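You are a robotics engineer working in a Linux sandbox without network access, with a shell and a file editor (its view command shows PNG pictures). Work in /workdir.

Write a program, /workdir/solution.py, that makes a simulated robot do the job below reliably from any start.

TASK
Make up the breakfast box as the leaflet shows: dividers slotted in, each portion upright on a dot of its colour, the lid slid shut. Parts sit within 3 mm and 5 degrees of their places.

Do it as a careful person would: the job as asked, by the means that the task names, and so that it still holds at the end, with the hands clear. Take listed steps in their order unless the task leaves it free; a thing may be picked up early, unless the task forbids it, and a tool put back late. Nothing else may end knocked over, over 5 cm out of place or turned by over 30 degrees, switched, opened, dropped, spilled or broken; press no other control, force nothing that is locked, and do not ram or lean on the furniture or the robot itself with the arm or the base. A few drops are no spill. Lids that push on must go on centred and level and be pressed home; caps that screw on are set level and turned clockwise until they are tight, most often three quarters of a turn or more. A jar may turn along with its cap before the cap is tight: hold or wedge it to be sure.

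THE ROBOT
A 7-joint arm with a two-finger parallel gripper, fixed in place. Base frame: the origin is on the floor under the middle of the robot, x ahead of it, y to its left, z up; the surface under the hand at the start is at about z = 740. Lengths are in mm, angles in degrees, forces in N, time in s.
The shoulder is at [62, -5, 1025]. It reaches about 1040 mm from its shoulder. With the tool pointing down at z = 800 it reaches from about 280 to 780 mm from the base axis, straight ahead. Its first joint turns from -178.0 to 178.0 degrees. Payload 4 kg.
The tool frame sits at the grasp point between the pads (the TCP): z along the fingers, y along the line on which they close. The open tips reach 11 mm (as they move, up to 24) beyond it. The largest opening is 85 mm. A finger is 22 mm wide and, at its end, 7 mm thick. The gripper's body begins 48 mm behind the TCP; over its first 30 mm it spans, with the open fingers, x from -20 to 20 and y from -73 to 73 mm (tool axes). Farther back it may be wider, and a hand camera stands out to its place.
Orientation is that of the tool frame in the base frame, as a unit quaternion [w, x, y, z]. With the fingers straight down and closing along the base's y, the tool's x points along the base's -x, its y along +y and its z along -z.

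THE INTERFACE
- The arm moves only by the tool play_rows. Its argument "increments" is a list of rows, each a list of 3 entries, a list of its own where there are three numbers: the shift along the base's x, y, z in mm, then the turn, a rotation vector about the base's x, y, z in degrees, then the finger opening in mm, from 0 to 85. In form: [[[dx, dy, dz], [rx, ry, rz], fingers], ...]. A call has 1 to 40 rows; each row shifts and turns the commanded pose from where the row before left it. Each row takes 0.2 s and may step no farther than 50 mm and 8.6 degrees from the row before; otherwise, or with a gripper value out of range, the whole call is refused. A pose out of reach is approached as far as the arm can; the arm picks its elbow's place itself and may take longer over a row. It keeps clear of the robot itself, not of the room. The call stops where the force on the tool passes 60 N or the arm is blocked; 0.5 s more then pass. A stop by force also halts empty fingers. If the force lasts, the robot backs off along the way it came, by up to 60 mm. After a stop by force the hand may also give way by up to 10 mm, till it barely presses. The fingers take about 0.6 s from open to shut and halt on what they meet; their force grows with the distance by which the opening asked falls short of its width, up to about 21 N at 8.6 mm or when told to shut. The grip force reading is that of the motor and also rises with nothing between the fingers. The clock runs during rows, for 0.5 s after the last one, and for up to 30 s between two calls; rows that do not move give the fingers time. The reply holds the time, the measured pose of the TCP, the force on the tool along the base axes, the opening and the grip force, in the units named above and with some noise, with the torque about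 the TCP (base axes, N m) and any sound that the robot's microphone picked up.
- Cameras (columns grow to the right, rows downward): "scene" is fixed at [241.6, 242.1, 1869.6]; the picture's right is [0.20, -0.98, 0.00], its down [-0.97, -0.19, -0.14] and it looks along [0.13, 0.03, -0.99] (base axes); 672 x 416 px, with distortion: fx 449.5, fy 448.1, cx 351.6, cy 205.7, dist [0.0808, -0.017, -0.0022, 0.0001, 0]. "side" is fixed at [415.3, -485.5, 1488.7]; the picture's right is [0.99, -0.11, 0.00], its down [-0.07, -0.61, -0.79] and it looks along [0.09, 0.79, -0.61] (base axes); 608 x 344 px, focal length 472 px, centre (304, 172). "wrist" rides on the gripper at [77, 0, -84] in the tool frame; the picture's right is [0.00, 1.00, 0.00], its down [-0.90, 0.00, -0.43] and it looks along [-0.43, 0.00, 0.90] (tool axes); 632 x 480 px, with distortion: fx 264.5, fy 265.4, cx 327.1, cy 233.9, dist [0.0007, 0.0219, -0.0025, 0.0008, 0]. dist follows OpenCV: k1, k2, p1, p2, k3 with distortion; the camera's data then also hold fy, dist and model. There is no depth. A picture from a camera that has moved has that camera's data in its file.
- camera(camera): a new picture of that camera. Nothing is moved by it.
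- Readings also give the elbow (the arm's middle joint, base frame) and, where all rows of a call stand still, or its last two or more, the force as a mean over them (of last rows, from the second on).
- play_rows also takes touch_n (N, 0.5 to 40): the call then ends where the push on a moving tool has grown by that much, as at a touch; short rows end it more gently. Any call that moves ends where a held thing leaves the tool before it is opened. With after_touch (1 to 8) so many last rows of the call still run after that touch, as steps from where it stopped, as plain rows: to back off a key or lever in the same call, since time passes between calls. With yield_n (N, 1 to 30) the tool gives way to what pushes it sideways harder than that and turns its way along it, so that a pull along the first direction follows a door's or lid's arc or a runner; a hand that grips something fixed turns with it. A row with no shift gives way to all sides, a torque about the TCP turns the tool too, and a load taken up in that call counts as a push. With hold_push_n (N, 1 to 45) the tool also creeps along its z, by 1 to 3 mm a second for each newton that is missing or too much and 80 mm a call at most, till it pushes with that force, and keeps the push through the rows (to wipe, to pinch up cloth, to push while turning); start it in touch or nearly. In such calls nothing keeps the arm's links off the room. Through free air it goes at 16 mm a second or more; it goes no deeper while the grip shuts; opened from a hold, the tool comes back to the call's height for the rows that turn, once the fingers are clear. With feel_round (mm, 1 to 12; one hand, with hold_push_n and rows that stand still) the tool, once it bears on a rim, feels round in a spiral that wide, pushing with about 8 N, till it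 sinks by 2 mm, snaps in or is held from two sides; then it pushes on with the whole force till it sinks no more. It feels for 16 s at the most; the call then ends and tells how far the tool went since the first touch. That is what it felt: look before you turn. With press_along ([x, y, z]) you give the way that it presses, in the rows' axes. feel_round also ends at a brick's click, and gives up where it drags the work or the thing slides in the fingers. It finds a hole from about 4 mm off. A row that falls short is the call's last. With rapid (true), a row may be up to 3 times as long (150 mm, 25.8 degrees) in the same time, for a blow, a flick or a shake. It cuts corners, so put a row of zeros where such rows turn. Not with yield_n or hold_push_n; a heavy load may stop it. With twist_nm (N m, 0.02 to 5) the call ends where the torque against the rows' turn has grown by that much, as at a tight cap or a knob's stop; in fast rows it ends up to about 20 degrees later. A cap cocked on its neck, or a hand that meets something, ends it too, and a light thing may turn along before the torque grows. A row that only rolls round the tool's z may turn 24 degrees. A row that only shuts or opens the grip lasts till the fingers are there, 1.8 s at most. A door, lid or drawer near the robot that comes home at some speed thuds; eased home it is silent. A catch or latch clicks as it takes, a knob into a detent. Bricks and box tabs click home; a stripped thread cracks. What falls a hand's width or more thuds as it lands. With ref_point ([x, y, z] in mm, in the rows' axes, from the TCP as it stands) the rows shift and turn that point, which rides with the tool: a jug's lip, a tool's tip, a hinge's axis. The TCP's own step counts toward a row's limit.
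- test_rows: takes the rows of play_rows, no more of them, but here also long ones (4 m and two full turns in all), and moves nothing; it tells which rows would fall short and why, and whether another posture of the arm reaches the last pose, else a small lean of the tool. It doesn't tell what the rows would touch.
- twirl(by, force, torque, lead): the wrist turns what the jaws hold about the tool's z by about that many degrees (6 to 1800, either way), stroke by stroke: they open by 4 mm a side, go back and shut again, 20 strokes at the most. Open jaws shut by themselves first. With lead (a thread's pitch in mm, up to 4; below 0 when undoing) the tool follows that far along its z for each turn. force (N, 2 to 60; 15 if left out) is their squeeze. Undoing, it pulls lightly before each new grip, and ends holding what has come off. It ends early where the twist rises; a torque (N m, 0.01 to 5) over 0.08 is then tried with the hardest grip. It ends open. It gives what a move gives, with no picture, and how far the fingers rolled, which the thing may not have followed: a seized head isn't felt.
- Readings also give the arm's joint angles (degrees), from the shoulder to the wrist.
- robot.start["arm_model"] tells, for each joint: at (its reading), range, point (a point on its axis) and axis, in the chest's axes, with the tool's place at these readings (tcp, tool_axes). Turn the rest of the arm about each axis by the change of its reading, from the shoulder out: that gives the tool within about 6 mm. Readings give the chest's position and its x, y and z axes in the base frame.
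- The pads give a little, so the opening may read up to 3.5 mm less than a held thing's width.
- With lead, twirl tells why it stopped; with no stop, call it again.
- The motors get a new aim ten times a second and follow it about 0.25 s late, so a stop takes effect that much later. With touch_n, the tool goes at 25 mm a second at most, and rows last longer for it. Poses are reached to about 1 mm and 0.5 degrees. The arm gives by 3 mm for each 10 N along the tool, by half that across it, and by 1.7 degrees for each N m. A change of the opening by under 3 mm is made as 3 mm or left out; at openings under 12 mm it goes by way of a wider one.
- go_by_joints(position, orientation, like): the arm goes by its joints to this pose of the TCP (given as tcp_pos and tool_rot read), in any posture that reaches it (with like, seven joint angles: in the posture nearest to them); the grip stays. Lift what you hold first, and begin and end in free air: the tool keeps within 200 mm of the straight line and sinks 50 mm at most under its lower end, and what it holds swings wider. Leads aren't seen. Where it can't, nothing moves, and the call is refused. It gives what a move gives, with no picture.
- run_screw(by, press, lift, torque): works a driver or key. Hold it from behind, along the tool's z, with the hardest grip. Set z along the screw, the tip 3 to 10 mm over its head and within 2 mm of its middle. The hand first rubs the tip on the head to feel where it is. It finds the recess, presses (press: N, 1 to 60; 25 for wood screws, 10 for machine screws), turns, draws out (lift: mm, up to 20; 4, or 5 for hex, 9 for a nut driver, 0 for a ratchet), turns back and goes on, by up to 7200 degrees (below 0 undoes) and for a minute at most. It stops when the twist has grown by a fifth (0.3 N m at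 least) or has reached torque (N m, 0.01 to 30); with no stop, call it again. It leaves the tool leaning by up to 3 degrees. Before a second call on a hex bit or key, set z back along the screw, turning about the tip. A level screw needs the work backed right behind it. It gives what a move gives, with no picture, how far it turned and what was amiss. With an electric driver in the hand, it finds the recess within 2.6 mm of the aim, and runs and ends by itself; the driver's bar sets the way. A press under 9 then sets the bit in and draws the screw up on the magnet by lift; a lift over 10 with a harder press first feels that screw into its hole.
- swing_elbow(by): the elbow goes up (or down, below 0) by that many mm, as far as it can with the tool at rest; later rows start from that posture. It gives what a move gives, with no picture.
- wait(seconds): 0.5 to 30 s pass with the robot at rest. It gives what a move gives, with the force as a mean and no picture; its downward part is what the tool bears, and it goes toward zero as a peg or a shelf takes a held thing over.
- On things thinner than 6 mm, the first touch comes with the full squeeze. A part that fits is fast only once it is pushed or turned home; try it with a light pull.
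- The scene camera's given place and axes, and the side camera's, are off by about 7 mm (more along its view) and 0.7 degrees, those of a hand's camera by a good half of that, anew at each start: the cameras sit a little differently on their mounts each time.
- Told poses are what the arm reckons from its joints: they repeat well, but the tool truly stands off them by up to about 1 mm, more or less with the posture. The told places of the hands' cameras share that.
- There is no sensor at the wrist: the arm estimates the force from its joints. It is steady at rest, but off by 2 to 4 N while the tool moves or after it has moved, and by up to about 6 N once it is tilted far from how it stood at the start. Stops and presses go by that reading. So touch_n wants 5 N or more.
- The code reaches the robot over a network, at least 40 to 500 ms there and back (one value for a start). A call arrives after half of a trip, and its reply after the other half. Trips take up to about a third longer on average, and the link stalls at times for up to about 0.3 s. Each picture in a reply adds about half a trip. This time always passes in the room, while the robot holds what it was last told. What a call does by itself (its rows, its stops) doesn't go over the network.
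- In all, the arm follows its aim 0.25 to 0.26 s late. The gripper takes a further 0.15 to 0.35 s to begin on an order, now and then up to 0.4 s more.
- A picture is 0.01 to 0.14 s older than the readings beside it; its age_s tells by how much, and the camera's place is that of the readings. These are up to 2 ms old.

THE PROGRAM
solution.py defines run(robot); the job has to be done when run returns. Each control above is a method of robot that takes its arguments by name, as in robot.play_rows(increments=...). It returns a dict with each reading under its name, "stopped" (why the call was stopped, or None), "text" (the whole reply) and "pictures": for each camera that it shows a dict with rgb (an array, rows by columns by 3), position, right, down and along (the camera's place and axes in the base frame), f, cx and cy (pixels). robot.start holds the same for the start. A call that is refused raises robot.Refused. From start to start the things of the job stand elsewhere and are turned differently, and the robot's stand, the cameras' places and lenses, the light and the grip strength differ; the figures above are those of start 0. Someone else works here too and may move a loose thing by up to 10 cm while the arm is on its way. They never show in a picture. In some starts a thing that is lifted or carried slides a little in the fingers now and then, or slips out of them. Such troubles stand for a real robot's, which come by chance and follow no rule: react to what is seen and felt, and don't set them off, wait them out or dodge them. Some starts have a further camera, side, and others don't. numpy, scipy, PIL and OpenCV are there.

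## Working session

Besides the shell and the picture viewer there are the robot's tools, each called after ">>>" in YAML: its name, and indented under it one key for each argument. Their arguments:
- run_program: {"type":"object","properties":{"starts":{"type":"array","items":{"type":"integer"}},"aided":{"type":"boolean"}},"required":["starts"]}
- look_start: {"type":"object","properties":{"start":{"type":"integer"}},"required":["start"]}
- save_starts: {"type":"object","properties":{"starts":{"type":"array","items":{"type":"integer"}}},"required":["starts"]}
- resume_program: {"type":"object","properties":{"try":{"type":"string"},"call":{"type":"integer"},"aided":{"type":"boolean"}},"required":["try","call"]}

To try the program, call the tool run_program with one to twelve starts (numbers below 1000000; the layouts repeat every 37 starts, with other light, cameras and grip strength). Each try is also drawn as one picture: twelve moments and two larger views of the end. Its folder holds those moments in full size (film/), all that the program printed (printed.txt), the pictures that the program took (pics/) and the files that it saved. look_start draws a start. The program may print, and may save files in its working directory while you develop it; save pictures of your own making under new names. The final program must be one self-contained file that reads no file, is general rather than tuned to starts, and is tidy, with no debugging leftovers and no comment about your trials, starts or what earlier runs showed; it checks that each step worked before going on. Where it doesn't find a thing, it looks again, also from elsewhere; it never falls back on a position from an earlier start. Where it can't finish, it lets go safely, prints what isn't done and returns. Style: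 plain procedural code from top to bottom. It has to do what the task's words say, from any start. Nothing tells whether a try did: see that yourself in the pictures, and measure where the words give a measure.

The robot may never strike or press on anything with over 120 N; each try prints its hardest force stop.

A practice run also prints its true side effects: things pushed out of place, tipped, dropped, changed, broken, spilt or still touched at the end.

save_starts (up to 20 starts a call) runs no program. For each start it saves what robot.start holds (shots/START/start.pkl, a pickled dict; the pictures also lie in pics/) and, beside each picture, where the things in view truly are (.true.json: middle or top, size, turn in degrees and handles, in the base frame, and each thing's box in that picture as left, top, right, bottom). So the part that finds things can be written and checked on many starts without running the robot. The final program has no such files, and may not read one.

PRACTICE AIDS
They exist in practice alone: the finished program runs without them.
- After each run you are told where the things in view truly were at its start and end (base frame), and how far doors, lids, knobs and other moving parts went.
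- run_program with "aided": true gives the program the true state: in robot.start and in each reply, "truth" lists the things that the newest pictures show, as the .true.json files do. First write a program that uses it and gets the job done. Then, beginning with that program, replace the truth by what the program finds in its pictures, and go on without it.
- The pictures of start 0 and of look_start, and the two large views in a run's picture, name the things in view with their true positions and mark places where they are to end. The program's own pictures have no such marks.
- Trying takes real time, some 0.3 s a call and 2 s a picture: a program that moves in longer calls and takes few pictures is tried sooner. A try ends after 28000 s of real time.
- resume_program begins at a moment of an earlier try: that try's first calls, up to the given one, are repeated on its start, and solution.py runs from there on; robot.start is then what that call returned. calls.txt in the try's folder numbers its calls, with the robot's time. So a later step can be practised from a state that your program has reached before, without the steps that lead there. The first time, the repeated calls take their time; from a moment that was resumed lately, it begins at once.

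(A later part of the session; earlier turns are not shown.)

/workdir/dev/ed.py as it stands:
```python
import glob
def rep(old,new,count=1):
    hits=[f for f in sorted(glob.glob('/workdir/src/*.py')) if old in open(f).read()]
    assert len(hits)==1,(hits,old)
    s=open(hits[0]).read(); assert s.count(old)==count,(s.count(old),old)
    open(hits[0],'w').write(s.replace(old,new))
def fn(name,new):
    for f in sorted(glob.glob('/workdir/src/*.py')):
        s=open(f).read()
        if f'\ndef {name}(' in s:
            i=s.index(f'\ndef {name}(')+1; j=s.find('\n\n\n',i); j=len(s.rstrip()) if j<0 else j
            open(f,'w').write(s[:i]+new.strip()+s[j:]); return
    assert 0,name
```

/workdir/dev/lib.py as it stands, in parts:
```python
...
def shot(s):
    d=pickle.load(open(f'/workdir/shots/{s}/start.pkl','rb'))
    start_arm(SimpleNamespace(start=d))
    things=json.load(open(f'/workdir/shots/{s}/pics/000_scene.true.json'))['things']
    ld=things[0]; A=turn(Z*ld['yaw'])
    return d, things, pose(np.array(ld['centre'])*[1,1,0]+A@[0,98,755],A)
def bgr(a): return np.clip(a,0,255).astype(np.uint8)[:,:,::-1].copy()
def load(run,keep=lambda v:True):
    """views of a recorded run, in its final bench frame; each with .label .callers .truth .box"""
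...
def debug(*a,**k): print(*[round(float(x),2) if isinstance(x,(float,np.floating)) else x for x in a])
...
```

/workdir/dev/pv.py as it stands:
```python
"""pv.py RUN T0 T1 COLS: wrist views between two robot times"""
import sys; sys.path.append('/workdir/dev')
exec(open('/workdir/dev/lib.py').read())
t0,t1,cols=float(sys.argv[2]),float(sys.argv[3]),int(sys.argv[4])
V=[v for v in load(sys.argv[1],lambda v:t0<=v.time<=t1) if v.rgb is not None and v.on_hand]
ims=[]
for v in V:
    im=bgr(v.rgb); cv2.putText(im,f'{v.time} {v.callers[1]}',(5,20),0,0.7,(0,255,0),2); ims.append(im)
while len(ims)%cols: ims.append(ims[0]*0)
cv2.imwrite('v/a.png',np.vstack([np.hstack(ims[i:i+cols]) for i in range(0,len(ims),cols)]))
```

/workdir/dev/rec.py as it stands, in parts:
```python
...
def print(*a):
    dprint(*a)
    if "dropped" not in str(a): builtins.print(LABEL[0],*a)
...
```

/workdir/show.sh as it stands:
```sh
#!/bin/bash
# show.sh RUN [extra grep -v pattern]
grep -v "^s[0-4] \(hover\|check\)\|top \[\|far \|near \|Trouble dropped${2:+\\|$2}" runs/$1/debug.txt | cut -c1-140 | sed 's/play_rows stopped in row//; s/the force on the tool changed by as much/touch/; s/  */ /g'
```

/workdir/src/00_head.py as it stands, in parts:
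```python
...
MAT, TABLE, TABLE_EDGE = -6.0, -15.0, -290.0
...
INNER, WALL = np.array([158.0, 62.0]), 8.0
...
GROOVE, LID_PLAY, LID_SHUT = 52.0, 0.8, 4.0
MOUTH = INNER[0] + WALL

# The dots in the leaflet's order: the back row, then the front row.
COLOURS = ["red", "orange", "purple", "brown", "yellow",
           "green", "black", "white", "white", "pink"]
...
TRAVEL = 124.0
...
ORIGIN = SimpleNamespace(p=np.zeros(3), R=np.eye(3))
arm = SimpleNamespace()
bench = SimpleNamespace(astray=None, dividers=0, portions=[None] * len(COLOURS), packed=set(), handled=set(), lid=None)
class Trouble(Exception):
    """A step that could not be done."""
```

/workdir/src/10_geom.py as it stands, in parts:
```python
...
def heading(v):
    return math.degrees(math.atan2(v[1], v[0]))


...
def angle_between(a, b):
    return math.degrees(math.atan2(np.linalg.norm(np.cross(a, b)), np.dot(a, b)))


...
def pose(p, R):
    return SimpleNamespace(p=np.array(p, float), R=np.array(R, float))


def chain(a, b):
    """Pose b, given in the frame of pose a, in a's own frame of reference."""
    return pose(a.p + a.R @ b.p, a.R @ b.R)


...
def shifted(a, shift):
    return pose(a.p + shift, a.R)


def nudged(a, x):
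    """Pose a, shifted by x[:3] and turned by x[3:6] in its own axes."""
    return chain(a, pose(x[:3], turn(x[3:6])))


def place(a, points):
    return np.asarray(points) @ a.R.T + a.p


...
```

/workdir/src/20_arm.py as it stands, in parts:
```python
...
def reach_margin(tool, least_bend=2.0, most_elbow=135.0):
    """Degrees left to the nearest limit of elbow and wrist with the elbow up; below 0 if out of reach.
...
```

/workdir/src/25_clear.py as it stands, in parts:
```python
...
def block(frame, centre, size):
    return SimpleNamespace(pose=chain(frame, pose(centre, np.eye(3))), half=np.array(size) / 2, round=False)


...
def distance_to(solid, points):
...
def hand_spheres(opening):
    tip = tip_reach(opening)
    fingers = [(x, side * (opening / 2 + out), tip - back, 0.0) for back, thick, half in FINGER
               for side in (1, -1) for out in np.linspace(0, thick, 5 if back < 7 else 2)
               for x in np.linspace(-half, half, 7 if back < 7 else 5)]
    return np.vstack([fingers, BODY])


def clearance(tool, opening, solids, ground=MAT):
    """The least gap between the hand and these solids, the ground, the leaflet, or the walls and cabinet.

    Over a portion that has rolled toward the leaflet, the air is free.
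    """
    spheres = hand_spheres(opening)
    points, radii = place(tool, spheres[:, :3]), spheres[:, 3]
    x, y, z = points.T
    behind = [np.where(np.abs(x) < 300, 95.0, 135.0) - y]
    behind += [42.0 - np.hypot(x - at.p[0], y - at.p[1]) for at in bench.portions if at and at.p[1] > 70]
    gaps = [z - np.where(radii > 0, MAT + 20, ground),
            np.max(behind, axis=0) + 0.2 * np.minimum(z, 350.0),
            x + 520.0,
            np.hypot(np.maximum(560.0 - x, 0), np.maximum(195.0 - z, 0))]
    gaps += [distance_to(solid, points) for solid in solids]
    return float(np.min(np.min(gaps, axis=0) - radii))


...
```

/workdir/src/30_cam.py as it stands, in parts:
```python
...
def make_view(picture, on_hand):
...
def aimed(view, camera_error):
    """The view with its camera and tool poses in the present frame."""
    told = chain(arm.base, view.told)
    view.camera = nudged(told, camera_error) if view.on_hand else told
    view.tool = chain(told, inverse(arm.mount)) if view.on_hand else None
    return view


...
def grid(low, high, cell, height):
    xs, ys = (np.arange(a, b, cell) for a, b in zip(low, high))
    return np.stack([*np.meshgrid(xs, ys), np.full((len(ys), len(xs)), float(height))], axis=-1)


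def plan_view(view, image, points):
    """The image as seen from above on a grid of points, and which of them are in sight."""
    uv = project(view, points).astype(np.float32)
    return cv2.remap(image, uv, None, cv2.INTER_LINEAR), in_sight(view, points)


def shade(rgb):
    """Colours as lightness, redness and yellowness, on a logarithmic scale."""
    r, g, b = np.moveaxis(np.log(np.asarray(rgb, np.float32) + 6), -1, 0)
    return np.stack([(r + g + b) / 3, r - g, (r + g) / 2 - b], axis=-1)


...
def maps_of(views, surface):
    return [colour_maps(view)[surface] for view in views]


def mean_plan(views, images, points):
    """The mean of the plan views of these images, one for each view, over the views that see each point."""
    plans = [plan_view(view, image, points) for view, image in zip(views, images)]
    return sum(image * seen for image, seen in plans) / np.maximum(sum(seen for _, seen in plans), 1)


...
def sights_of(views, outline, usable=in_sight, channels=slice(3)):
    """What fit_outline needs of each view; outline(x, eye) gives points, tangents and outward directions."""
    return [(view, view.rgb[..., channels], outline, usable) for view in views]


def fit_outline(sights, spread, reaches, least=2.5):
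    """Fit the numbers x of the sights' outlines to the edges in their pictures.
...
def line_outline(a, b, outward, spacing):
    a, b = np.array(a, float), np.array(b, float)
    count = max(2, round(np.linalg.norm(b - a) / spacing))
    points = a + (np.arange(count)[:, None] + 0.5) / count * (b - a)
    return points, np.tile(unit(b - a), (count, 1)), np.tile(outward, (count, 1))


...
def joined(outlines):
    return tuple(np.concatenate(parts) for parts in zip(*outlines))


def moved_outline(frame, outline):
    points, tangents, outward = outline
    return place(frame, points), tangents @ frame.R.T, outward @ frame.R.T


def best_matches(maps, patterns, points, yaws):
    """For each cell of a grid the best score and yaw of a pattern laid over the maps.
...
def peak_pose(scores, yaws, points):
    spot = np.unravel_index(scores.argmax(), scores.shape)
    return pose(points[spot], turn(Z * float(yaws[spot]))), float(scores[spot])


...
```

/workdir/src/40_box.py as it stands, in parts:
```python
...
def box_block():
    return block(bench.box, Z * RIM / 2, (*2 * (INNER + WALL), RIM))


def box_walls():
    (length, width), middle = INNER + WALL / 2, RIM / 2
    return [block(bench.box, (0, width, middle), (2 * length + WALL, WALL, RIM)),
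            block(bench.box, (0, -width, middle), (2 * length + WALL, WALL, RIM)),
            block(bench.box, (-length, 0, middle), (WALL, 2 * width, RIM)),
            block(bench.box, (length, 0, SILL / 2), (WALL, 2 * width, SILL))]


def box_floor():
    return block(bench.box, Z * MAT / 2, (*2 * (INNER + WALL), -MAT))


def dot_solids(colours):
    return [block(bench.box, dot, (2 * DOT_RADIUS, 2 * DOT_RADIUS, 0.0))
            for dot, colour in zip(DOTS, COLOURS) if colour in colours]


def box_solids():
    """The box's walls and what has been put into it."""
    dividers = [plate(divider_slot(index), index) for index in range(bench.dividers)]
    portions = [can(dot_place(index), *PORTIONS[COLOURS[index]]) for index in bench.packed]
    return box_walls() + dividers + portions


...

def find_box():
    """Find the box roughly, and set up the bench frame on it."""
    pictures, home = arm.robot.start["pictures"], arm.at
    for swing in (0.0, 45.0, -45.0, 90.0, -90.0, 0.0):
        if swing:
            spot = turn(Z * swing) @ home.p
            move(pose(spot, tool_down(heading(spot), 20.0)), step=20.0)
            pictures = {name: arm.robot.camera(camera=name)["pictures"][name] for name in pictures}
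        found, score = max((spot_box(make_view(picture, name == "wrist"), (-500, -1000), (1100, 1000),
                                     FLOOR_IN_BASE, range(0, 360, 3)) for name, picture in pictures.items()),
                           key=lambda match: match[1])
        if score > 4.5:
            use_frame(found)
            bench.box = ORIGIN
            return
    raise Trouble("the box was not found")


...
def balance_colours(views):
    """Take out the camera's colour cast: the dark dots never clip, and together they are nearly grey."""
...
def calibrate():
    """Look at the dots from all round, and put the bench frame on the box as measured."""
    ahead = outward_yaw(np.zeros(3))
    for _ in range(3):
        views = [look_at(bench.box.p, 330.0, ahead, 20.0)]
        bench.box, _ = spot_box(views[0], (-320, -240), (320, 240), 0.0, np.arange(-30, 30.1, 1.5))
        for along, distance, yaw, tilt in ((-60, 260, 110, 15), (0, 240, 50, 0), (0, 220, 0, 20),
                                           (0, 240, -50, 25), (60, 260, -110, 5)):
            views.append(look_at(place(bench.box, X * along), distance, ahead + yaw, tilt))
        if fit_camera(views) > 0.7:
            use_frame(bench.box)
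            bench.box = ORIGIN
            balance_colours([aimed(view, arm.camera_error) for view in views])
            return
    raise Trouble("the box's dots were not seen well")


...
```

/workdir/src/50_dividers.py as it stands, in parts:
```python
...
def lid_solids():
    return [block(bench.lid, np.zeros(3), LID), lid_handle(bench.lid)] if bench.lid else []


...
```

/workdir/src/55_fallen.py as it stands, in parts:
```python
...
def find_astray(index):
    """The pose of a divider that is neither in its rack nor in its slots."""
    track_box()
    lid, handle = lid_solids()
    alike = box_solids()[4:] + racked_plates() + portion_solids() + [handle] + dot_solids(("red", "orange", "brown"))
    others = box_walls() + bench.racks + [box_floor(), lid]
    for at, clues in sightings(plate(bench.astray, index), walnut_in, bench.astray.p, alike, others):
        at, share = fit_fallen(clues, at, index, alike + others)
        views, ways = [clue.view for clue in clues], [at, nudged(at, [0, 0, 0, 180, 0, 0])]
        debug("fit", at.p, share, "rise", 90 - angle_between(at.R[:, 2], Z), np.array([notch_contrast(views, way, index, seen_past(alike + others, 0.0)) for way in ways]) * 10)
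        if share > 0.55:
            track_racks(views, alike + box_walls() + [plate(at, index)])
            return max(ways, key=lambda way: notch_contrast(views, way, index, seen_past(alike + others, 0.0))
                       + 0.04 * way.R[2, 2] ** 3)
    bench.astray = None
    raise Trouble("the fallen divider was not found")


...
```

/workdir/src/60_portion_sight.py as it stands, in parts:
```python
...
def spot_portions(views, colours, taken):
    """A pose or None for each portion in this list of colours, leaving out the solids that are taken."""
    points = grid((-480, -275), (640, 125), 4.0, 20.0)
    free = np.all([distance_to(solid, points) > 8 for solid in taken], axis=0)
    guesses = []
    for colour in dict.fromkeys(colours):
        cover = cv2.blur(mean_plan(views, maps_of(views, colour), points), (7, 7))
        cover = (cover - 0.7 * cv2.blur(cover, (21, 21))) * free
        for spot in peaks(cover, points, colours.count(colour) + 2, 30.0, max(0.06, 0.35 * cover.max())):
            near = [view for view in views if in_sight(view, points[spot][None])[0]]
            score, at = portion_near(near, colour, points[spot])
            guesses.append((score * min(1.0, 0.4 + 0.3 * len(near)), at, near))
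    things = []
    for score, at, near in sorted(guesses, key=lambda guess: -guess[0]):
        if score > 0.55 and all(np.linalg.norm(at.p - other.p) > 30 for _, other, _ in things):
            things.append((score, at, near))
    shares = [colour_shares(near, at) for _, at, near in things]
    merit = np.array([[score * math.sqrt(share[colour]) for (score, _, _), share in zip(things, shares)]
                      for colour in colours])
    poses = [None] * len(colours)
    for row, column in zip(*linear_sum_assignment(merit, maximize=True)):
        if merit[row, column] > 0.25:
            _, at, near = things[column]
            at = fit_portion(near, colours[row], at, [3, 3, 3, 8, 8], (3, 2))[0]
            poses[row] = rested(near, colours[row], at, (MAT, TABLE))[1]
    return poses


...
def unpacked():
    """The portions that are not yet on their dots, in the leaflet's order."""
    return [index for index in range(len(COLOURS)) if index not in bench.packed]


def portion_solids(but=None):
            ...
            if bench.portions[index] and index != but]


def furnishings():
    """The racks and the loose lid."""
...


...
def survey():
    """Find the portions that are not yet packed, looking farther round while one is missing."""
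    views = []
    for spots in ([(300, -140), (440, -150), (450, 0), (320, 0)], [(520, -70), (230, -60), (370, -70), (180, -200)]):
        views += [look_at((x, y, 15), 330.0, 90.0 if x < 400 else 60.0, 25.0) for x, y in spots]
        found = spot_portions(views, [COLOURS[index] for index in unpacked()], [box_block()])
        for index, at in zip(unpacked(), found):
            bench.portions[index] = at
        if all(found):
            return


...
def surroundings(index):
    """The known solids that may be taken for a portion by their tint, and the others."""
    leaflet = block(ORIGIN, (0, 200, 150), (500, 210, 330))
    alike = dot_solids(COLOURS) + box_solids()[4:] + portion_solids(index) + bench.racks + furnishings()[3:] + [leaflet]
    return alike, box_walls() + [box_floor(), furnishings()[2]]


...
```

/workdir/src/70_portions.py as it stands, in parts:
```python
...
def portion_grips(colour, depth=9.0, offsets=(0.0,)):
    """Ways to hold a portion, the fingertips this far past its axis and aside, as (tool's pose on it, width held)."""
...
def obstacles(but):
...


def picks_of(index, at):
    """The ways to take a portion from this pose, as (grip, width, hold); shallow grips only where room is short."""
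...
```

```bash
cd /workdir && ./show.sh 062_start1027 | grep "^p6\|p6" | head -20; python3 - <<'EOF'
import pickle
d=pickle.load(open('/workdir/runs/062_start1027/views.pkl','rb'))
print([(v['n'],v['callers'][2],v['time']) for v in d['views'] if v['label']=='p6'][:24])
import numpy as np
np.set_printoptions(precision=2,suppress=True)
v=d['views'][-1]
for p in v['portions']: print(p and (p.p,p.R[:,2]))
print(d['arm']['base'].p, v['n'])
EOF
```

```text
 STOP p6 1241.0 5: the held thing left the tool; the commande [317. 65. 125.]
p6 roll [-7.2 -3.6 -0. ]
p6 roll [-7.2 -3.6 -0. ]
p6 roll [-7.2 -3.6 -0. ]
p6 roll [-7.2 -3.6 -0. ]
p6 roll [-7.2 -3.6 -0. ]
p6 roll [-7.2 -3.6 -0. ]
p6 roll [-7.2 -3.6 -0. ]
p6 roll [-7.2 -3.6 -0. ]
p6 roll [-7.2 -3.6 -0. ]
p6 roll [-7.2 -3.6 -0. ]
p6 roll [-7.2 -3.6 -0. ]
[(132, 'views_round', 1199.8), (133, 'views_round', 1203.9), (134, 'views_round', 1207.2), (135, 'pack', 1226.0), (136, 'pack', 1237.7), (137, 'survey', 1250.3), (138, 'survey', 1254.2), (139, 'survey', 1257.7), (140, 'survey', 1261.6), (141, 'views_round', 1272.5), (142, 'views_round', 1276.4), (143, 'views_round', 1280.6), (144, 'find_top', 1286.8), (145, 'survey', 1294.5), (146, 'survey', 1298.4), (147, 'survey', 1302.7), (148, 'survey', 1307.5), (149, 'views_round', 1318.9), (150, 'views_round', 1322.6), (151, 'views_round', 1326.9), (152, 'find_top', 1333.3), (153, 'survey', 1340.3), (154, 'survey', 1344.2), (155, 'survey', 1348.4)]
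(array([-128.87,   33.1 ,   23.65]), array([-0., -0.,  1.]))
(array([-64.91,  32.33,  23.63]), array([ 0., -0.,  1.]))
(array([-0.32, 32.32, 23.41]), array([-0., -0.,  1.]))
(array([63.98, 31.93, 23.28]), array([ 0., -0.,  1.]))
(array([127.69,  31.83,  23.44]), array([-0., -0.,  1.]))
(array([-128.81,  -30.35,   22.65]), array([-0.,  0.,  1.]))
(array([336.2 , 136.47,   3.5 ]), array([0.36, 0.93, 0.  ]))
(array([235.26,  67.4 ,  14.  ]), array([ 0., -0.,  1.]))
(array([375.16,   6.72,  14.  ]), array([-0., -0.,  1.]))
(array([279.16, -75.27,  14.  ]), array([ 0., -0.,  1.]))
[ 109.54 -633.63 -755.39] 224
```

```bash
cd /workdir && python3 dev/pv.py 062_start1027 1270 1290 2; ls runs/062_start1027/film | head -40
```

```text
00_0s.png
01_44s.png
02_86s.png
03_165s.png
04_260s.png
05_405s.png
06_568s.png
07_784s.png
08_982s.png
09_1225s.png
10_1435s.png
11_1750s.png
```

View /workdir/v/a.png

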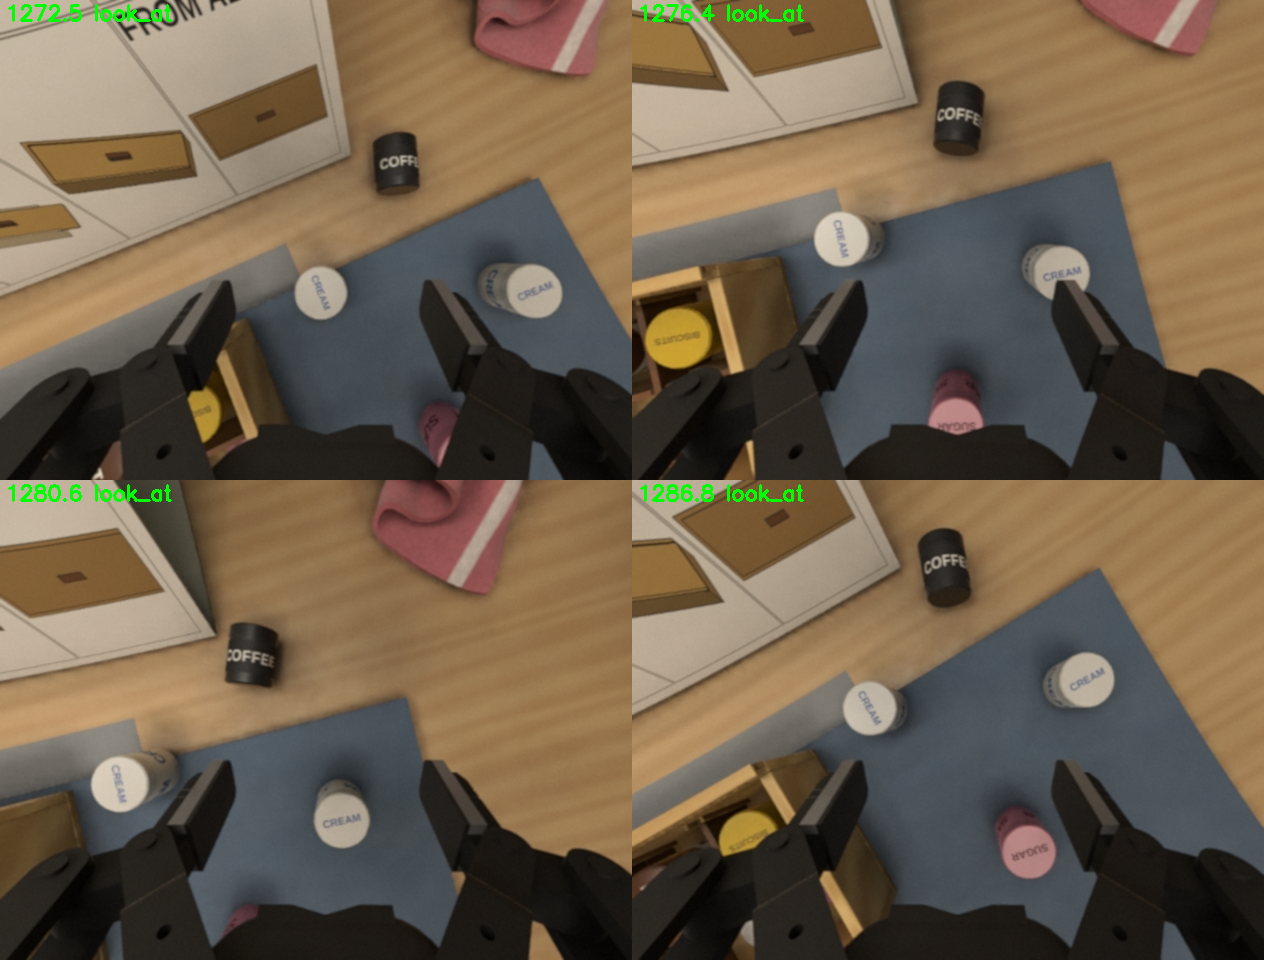

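View /workdir/runs/062_start1027/film.png

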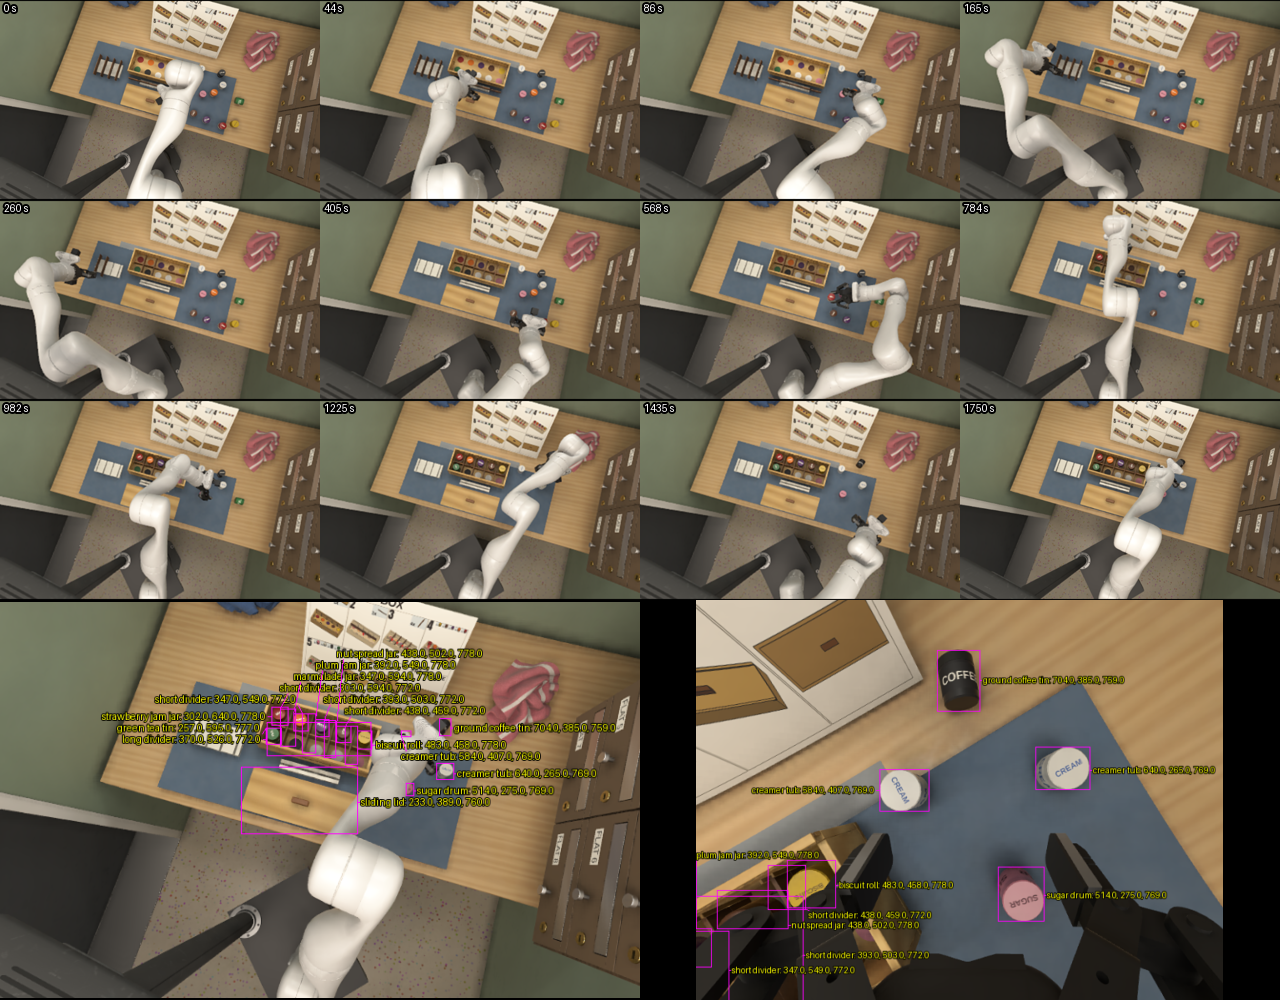

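```bash
cd /workdir && cat > dev/t92.py <<'EOF'
import sys,time; sys.path.append('/workdir/dev')
exec(open('/workdir/dev/lib.py').read())
V=load('062_start1027',lambda v:False); v=V[-1]
bench.portions=v.portions; bench.packed=v.packed
at=bench.portions[6]; solids=obstacles(6)
print(len(picks_of(6,at)))
out=[]
for grip,width in portion_grips('black'):
    for spin in range(0,360,15):
        tool=chain(nudged(at,[0,0,0,0,0,spin]),grip); tilt=angle_between(tool.R[:,2],-Z)
        if tilt<62 and abs(tool.R[2,1])<0.2:
            above=shifted(tool,Z*(TRAVEL-tool.p[2]))
            out.append((width,round(tilt),tool.R[:,2].round(1).tolist(),round(heading(tool.R[:,0])),round(reach_margin(tool)),round(reach_margin(above)),round(clearance(above,85.,[])),round(clearance(tool,width+5,solids,TABLE-1),1)))
for o in out:
    if o[4]>-10: print(o)
EOF
python3 dev/t92.py
```

```text
0
(37.0, 5, [0.0, 0.1, -1.0], 69, -9, -90, -6, -27.8)
(37.0, 10, [0.1, 0.2, -1.0], 69, 10, 1, -5, -16.0)
(37.0, 15, [0.1, 0.2, -1.0], 69, 22, 15, -7, -12.0)
(37.0, 20, [0.1, 0.3, -0.9], 69, 19, 26, -7, -14.5)
(37.0, 25, [0.2, 0.4, -0.9], 69, 9, 21, -6, -15.0)
(37.0, 30, [0.2, 0.5, -0.9], 69, -2, 11, -6, -17.0)
```

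```bash
cd /workdir && ls shots | tr '\n' ' '; cat > dev/t93.py <<'EOF'
import sys,time,collections; sys.path.append('/workdir/dev')
exec(open('/workdir/dev/lib.py').read())
names=collections.Counter()
ims=[]
for s in range(37):
    try: d,things,B=shot(s)
    except Exception as e: continue
    names.update(t['name'] for t in things)
    if len(ims)<24:
        v=make_view(d['pictures']['scene'],False)
        pts=place(B,grid((-520,40),(700,420),2.5,TABLE))
        im,_=plan_view(v,v.rgb,pts); im=bgr(im)
        for y in (95,135,200): im[int((y-40)/2.5),::6]=(0,0,255)
        for x in (-300,0,300,560): im[::6,int((x+520)/2.5)]=(0,0,255)
        im=im[::-1].copy(); cv2.putText(im,str(s),(3,14),0,0.5,(0,255,0),1); ims.append(im)
print(names)
cv2.imwrite('v/a.png',np.vstack([np.hstack(ims[i:i+4]) for i in range(0,24,4)]))
EOF
python3 dev/t93.py
```

```text
0 1 10 1001 1002 1003 1004 1005 1006 1007 1008 1009 1010 11 12 13 14 15 16 17 18 19 2 20 21 22 23 24 25 26 27 28 29 3 30 31 32 33 34 35 36 4 5 6 7 8 9 Counter({'short divider': 148, 'creamer tub': 74, 'long divider': 37, 'strawberry jam jar': 37, 'marmalade jar': 37, 'plum jam jar': 37, 'nut spread jar': 37, 'biscuit roll': 37, 'green tea tin': 37, 'ground coffee tin': 37, 'sugar drum': 37, 'sliding lid': 37})
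```

View /workdir/v/a.png

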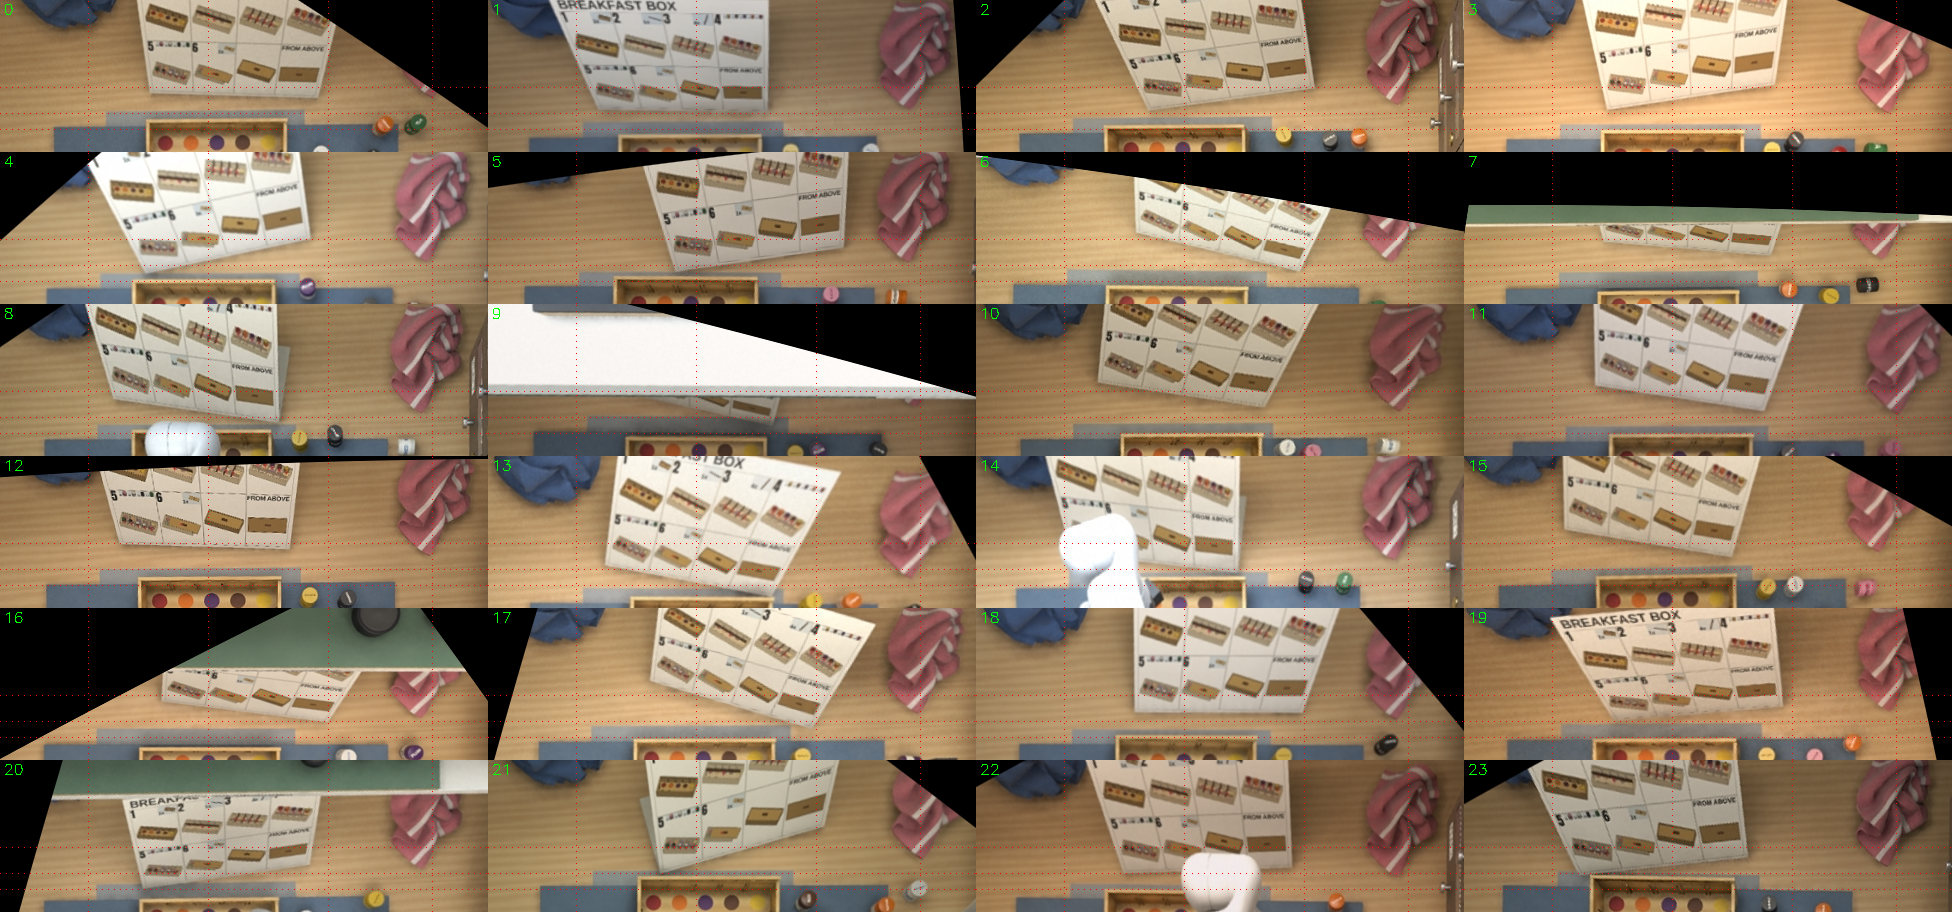

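```bash
cd /workdir && cat > dev/t94.py <<'EOF'
import sys,time; sys.path.append('/workdir/dev')
exec(open('/workdir/dev/lib.py').read())
def pale_in(view):
    _, red, yellow = np.moveaxis(shade(cv2.GaussianBlur(view.rgb, (0, 0), 0.8) * arm.gain), -1, 0)
    return np.clip(1.6-(np.abs(red)+np.abs(yellow))/0.25,0,1)
def spot(views):
    points = grid((-340, 60), (440, 300), 4.0, TABLE)
    white = mean_plan(views, [pale_in(v) for v in views], points)
    half = 210
    pattern = [(x, y, np.sign(y) / 30) for x in np.linspace(8 - half, half - 8, 15) for y in (-12, -5, 5, 12)]
    pattern += [(side * (half + more), 6, -np.sign(more) / 30) for side in (1, -1) for more in (-24, -16, -8, 8, 16, 24)]
    return (*peak_pose(*best_matches([white], [np.array(pattern)], points, np.arange(-24, 25)), points),white,mean_plan(views, maps_of(views,'white'), points))
ims=[]
for r in [f'062_start{n}' for n in range(1019,1029)]+[f'056_start{n}' for n in range(1011,1019)]:
    V=[v for v in load(r,lambda v:v.label=='cali') if v.rgb is not None]
    views=[V[0],V[3],V[4]]
    at,score,white,w2=spot(views)
    points = grid((-340, 60), (440, 300), 4.0, TABLE)
    im=np.dstack([mean_plan(views,[v.rgb[...,c].copy() for v in views],points) for c in range(3)])
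    row=[cv2.resize(a,None,fx=1.6,fy=1.6) for a in (bgr(im),bgr(np.dstack([white*255]*3)),bgr(np.dstack([w2*255]*3)))]
    e=(place(at,[[-210,0,0],[210,0,0]])[:,:2]-(-340,60))/4*1.6
    cv2.line(row[0],tuple(e[0].astype(int)),tuple(e[1].astype(int)),(0,0,255),1)
    ims.append(np.hstack(row)[::-1])
    fits=[]
    for lean in (10,15,20):
        def outline(x,eye):
            f=nudged(at,[x[0],x[1],0,0,0,x[2]]); f=nudged(f,[0,0,0,-lean-x[3],0,0]); h=210+x[4]
            return moved_outline(f,joined([line_outline((-200,0,0),(200,0,0),-Z,8),line_outline((-h,0,0),(-h,0,250),-X,4),line_outline((h,0,0),(h,0,250),X,4)]))
        x,share=fit_outline(sights_of(V,outline),[8,8,2,4,4],(12,8,4,2)); fits.append((share,lean+x[3],x))
    print(r,at.p,round(heading(at.R[:,0])),round(score,2),max(fits,key=lambda f:f[0]))
cv2.imwrite('v/a.png',np.vstack([np.hstack(ims[i:i+2]) for i in range(0,18,2)]))
EOF
python3 dev/t94.py
```

```text
062_start1019 [ 48. 136. -15.] 6 0.95 (np.float64(0.8397435897435898), np.float64(29.58921656694273), array([-2.17, -1.93,  1.25, 19.59,  3.01]))
062_start1020 [104. 172. -15.] 16 1.12 (np.float64(0.9201520912547528), np.float64(25.84558327000248), array([-7.65, -0.48, -0.22, 10.85, -2.46]))
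062_start1021 [ 68. 156. -15.] 3 1.18 (np.float64(0.7857142857142857), np.float64(29.27411571170243), array([-3.21, -1.  , -0.11, 19.27,  3.17]))
062_start1022 [-16. 136. -15.] 6 0.95 (np.float64(0.7823343848580442), np.float64(27.66750727333413), array([-1.97, -1.76,  1.05, 12.67,  2.09]))
062_start1023 [ -4. 176. -15.] -14 1.03 (np.float64(0.6481481481481481), np.float64(25.728417842397043), array([-6.48,  0.43, -0.57,  5.73, -3.22]))
062_start1024 [ 76. 172. -15.] -2 1.18 (np.float64(0.9411764705882353), np.float64(27.237216828439273), array([ 1.33,  3.55, -0.11,  7.24,  2.57]))
062_start1025 [  0. 160. -15.] 10 1.17 (np.float64(0.9585062240663901), np.float64(28.595553437032006), array([-0.21,  1.34,  0.12, 18.6 ,  2.4 ]))
062_start1026 [ 96. 180. -15.] 19 1.09 (np.float64(0.7874564459930313), np.float64(25.865280677965913), array([-3.1 ,  0.56,  0.67,  5.87,  3.03]))
062_start1027 [100. 172. -15.] -1 1.19 (np.float64(0.9052631578947369), np.float64(25.834987151929106), array([-0.54,  2.69, -0.35,  5.83,  2.93]))
062_start1028 [ 56. 172. -15.] 12 1.17 (np.float64(0.9139344262295082), np.float64(28.698653514204043), array([-4.12, -1.06, -0.77, 18.7 ,  2.73]))
056_start1011 [ -8. 172. -15.] -2 1.17 (np.float64(0.7772277227722773), np.float64(26.932406437987478), array([-10.22,  -0.41,  -0.34,  11.93,   2.61]))
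056_start1012 [-24. 140. -15.] -10 0.96 (np.float64(0.9106529209621993), np.float64(28.340644626943117), array([ 4.56, -1.87, -0.64, 13.34,  2.82]))
056_start1013 [-60. 140. -15.] -6 0.92 (np.float64(0.8790849673202614), np.float64(26.84102164140066), array([-2.67,  0.59, -1.02,  6.84, -0.68]))
056_start1014 [-28. 176. -15.] -11 1.07 (np.float64(0.7755102040816326), np.float64(17.61651971035854), array([-10.95,   0.41,   0.49,  -2.38,   1.82]))
056_start1015 [ 96. 160. -15.] -7 1.19 (np.float64(0.8774509803921569), np.float64(28.731155317207264), array([-3.02,  1.93, -0.2 ,  8.73,  2.65]))
056_start1016 [ 72. 168. -15.] -17 1.17 (np.float64(0.8), np.float64(28.738033915683133), array([-2.19,  2.05,  0.19,  8.74,  2.85]))
056_start1017 [ 96. 160. -15.] 0 1.17 (np.float64(0.8726415094339622), np.float64(28.640962732963004), array([-7.01,  1.34,  0.09, 18.64,  2.63]))
056_start1018 [ 68. 144. -15.] 4 1.15 (np.float64(0.9393939393939394), np.float64(29.47985098636158), array([-3.31, -1.35,  0.44,  9.48,  3.05]))
```

View /workdir/v/a.png

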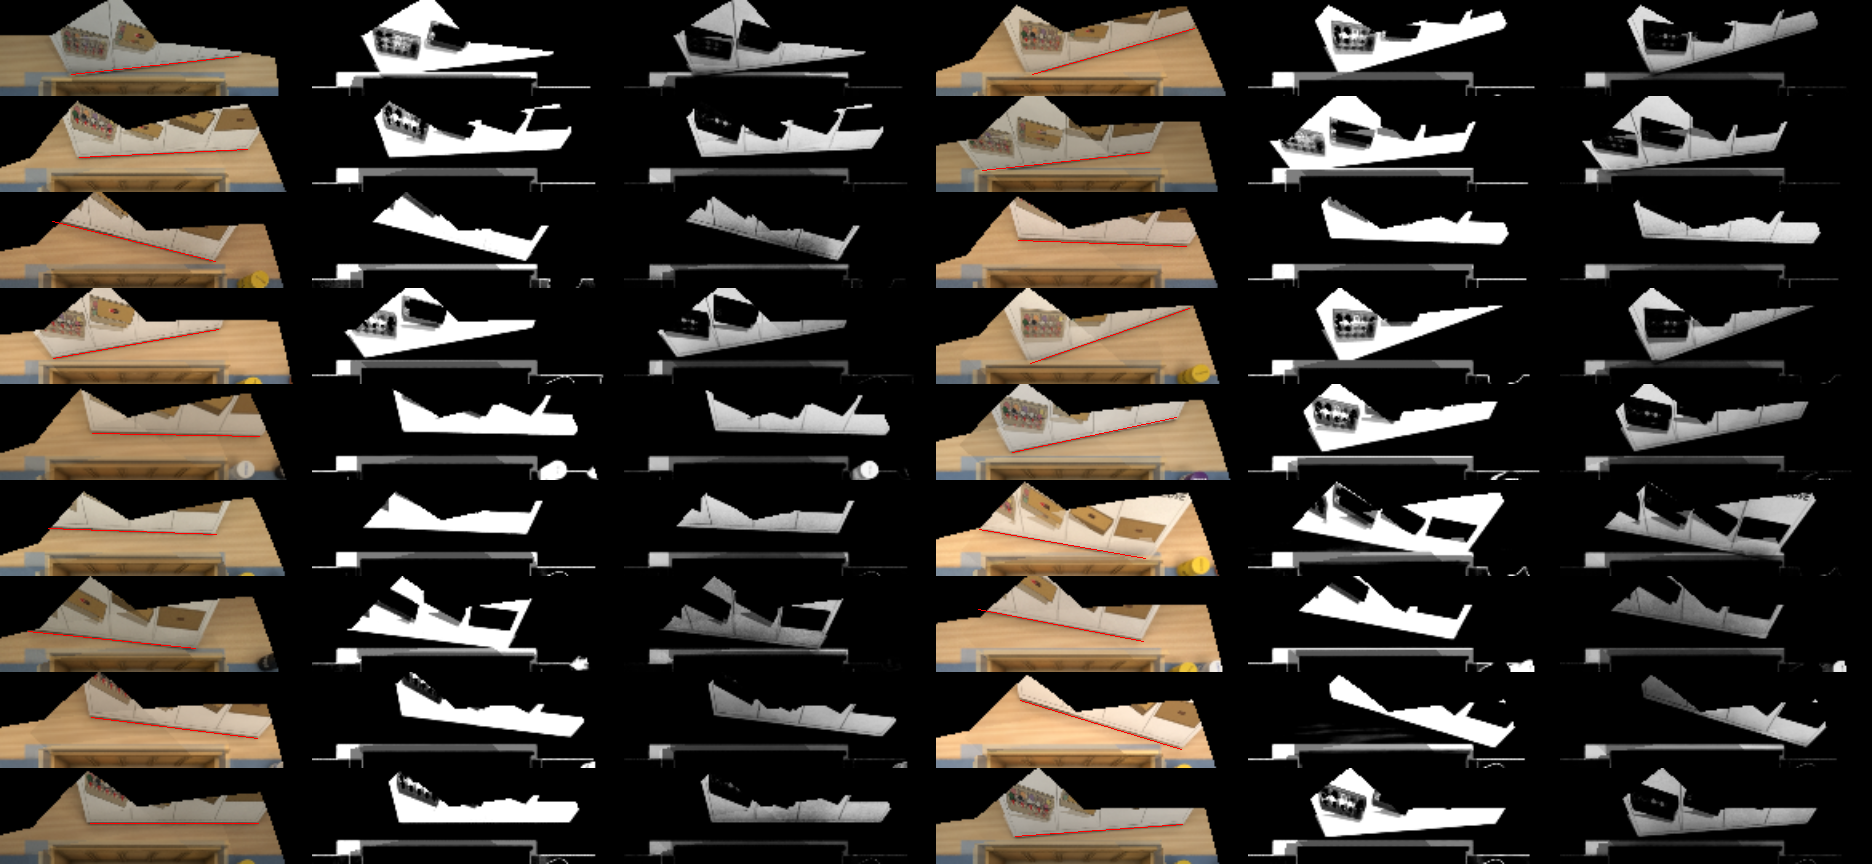

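```bash
cd /workdir && cp -r src src_bak8 && cat > dev/e97.py <<'EOF'
import sys,re,glob; sys.path.append('/workdir/dev')
from ed import *
fn('clearance','''
def clearance(tool, opening, solids, ground=MAT):
    """The least gap between the hand and these solids, the leaflet, the ground, the walls, the cabinet or the shelf."""
    spheres = hand_spheres(opening)
    points, radii = place(tool, spheres[:, :3]), spheres[:, 3]
    x, y, z = points.T
    gaps = [z - np.where(radii > 0, MAT + 20, ground), x + 520.0, 300.0 - y,
            np.hypot(np.maximum(560.0 - x, 0), np.maximum(195.0 - z, 0)),
            np.hypot(np.maximum(170.0 - y, 0), np.maximum(430.0 - z, 0))]
    gaps += [distance_to(solid, points) for solid in solids + [bench.leaflet]]
    return float(np.min(np.min(gaps, axis=0) - radii))
''')
rep('''MOUTH = INNER[0] + WALL
''','''MOUTH = INNER[0] + WALL
LEAFLET, LEAFLET_LEAN = np.array([426.0, 310.0]), 25.0
''')
rep('''            bench.box = ORIGIN
            return
    raise Trouble("the box was not found")''','''            bench.box, bench.leaflet = ORIGIN, leaflet_on(pose((0, 95, TABLE), np.eye(3)), 100.0)
            return
    raise Trouble("the box was not found")''')
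rep('''def find_box():
    """Find the box roughly, and set up the bench frame on it."""''','''def leaflet_on(foot, margin):
    """The room that the leaflet takes up as it leans back from this foot, with a margin at either end."""
    return block(nudged(foot, [0, 0, 0, -LEAFLET_LEAN, 0, 0]), (0, 50, LEAFLET[1] / 2),
                 (LEAFLET[0] + 2 * margin, 100, LEAFLET[1]))


def spot_leaflet(views):
    """Note where the leaflet stands, by the line at which the table's wood gives way to its pale paper."""
    points = grid((-340, 60), (440, 300), 4.0, TABLE)
    tints = [np.abs(shade(view.rgb * arm.gain)[..., 1:]).sum(axis=-1) for view in views]
    pale = mean_plan(views, [np.clip(1.6 - 4 * cv2.blur(tint, (3, 3)), 0, 1) for tint in tints], points)
    half = LEAFLET[0] / 2
    pattern = [(x, y, np.sign(y)) for x in np.linspace(10 - half, half - 10, 15) for y in (-12, -5, 5, 12)]
    pattern += [(side * (half + more), 6, -np.sign(more)) for side in (1, -1) for more in (-21, -13, -5, 5, 13, 21)]
    foot, score = peak_pose(*best_matches([pale], [np.array(pattern)], points, np.arange(-24, 25)), points)
    debug("leaflet", foot.p, heading(foot.R[:, 0]), score)
    if score > 24:
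        bench.leaflet = leaflet_on(foot, 10.0)


def find_box():
    """Find the box roughly and set up the bench frame on it; till it is seen, the leaflet may be right behind."""''')
rep('''            balance_colours([aimed(view, arm.camera_error) for view in views])
''','''            balance_colours([aimed(view, arm.camera_error) for view in views])
            spot_leaflet(views)
''')
rep('''    leaflet = block(ORIGIN, (0, 200, 150), (500, 210, 330))
    alike = dot_solids(COLOURS) + box_solids()[4:] + portion_solids(index) + bench.racks + furnishings()[3:] + [leaflet]
    return alike, box_walls() + [box_floor(), furnishings()[2]]''','''    lid, handle = lid_solids()
    alike = dot_solids(COLOURS) + box_solids()[4:] + portion_solids(index) + bench.racks + [handle, bench.leaflet]
    return alike, box_walls() + [box_floor(), lid]''')
rep('points = grid((-480, -275), (640, 125), 4.0, 20.0)','points = grid((-480, -275), (640, 200), 4.0, 20.0)')
rep('for index in unpacked()], [box_block()])','for index in unpacked()], [box_block(), bench.leaflet])')
EOF
python3 dev/e97.py && cat > dev/t95.py <<'EOF'
import sys,time; sys.path.append('/workdir/dev')
exec(open('/workdir/dev/lib.py').read())
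for r in sys.argv[1:]:
    V=[v for v in load(r,lambda v:v.label=='cali' or 'survey' in v.callers) if v.rgb is not None]
    spot_leaflet([v for v in V if v.label=='cali'][-6:])
    S=[v for v in V if 'survey' in v.callers and v.label=='find']
    after=[v for v in load(r,lambda v:False) if v.label=='s0'][0].portions
    bench.box=ORIGIN
    found=spot_portions(S,COLOURS,[box_block(),bench.leaflet])
    print(r,len(S),[a and b and round(float(np.linalg.norm(a.p-b.p)),1) for a,b in zip(found,after)])
EOF
(python3 dev/t95.py 062_start10{19..27} > /tmp/a.txt &  python3 dev/t95.py 062_start1028 056_start10{11..18} > /tmp/b.txt; wait); cat /tmp/a.txt /tmp/b.txt | paste - - | sed 's/0\.0, //g'
```

```text
leaflet [ 48. 136. -15.] 6.0 26.71	062_start1019 4 [0.0]
leaflet [100. 172. -15.] 16.0 31.79	062_start1020 4 [0.0]
leaflet [ 68. 156. -15.] 3.0 35.51	062_start1021 4 [0.0]
leaflet [-16. 136. -15.] 6.0 27.38	062_start1022 4 [0.1, 180.6, 180.6, 0.0]
leaflet [-16. 180. -15.] -14.0 34.72	062_start1023 4 [205.3, 0.0]
leaflet [ 76. 176. -15.] -3.0 35.49	062_start1024 4 [0.0]
leaflet [  0. 160. -15.] 10.0 34.39	062_start1025 4 [0.0]
leaflet [ 92. 180. -15.] 19.0 30.55	062_start1026 4 [346.5, 0.0]
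leaflet [100. 172. -15.] -1.0 35.39	062_start1027 4 [0.1, 0.0]
leaflet [ 56. 172. -15.] 12.0 35.53	062_start1028 4 [0.0]
leaflet [-20. 172. -15.] -2.0 35.5	056_start1011 4 [0.0]
leaflet [-28. 140. -15.] -10.0 27.31	056_start1012 4 [324.9, 0.0]
leaflet [-60. 140. -15.] -6.0 30.46	056_start1013 4 [196.2, 0.0]
leaflet [-40. 180. -15.] -11.0 35.34	056_start1014 4 [0.0]
leaflet [ 96. 160. -15.] -7.0 35.8	056_start1015 4 [216.8, 0.0]
leaflet [ 72. 172. -15.] -17.0 35.31	056_start1016 4 [0.0]
leaflet [ 96. 160. -15.] 0.0 34.86	056_start1017 4 [355.2, 0.0]
leaflet [ 68. 144. -15.] 4.0 34.06	056_start1018 4 [0.0]
```

```bash
cd /workdir && sed -i 's/^    print(r,len(S).*/    print(r,len(S),[(c,a and a.p,a and a.R[:,2],b.p) for c,a,b in zip(COLOURS,found,after) if not a or np.linalg.norm(a.p-b.p)>2])/' dev/t95.py && python3 dev/t95.py 062_start1023 062_start1026 056_start1012 056_start1013 056_start1015 056_start1017 | grep -v leaflet
```

```text
062_start1023 4 [('red', array([495.04, 181.82,  13.  ]), array([-0.71,  0.7 ,  0.  ]), array([403.8 ,  -2.03,  17.  ]))]
062_start1026 4 [('red', array([484.21, 205.89,   4.  ]), array([-0.64,  0.77,  0.  ]), array([ 495.01, -140.43,    4.  ]))]
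056_start1012 4 [('red', array([484.14, 205.15,   4.  ]), array([-0.65,  0.76,  0.  ]), array([ 486.24, -119.71,    8.  ]))]
056_start1013 4 [('red', array([496.39, 189.  ,   4.  ]), array([-0.72,  0.69,  0.  ]), array([495.41,  -7.19,   4.  ]))]
056_start1015 4 [('red', array([497.74, 188.87,   4.  ]), array([-0.71,  0.7 ,  0.  ]), array([495.42, -27.89,   4.  ]))]
056_start1017 4 [('red', array([497.87, 187.83,   4.  ]), array([-0.7 ,  0.71,  0.  ]), array([ 336.83, -128.49,   17.  ]))]
```

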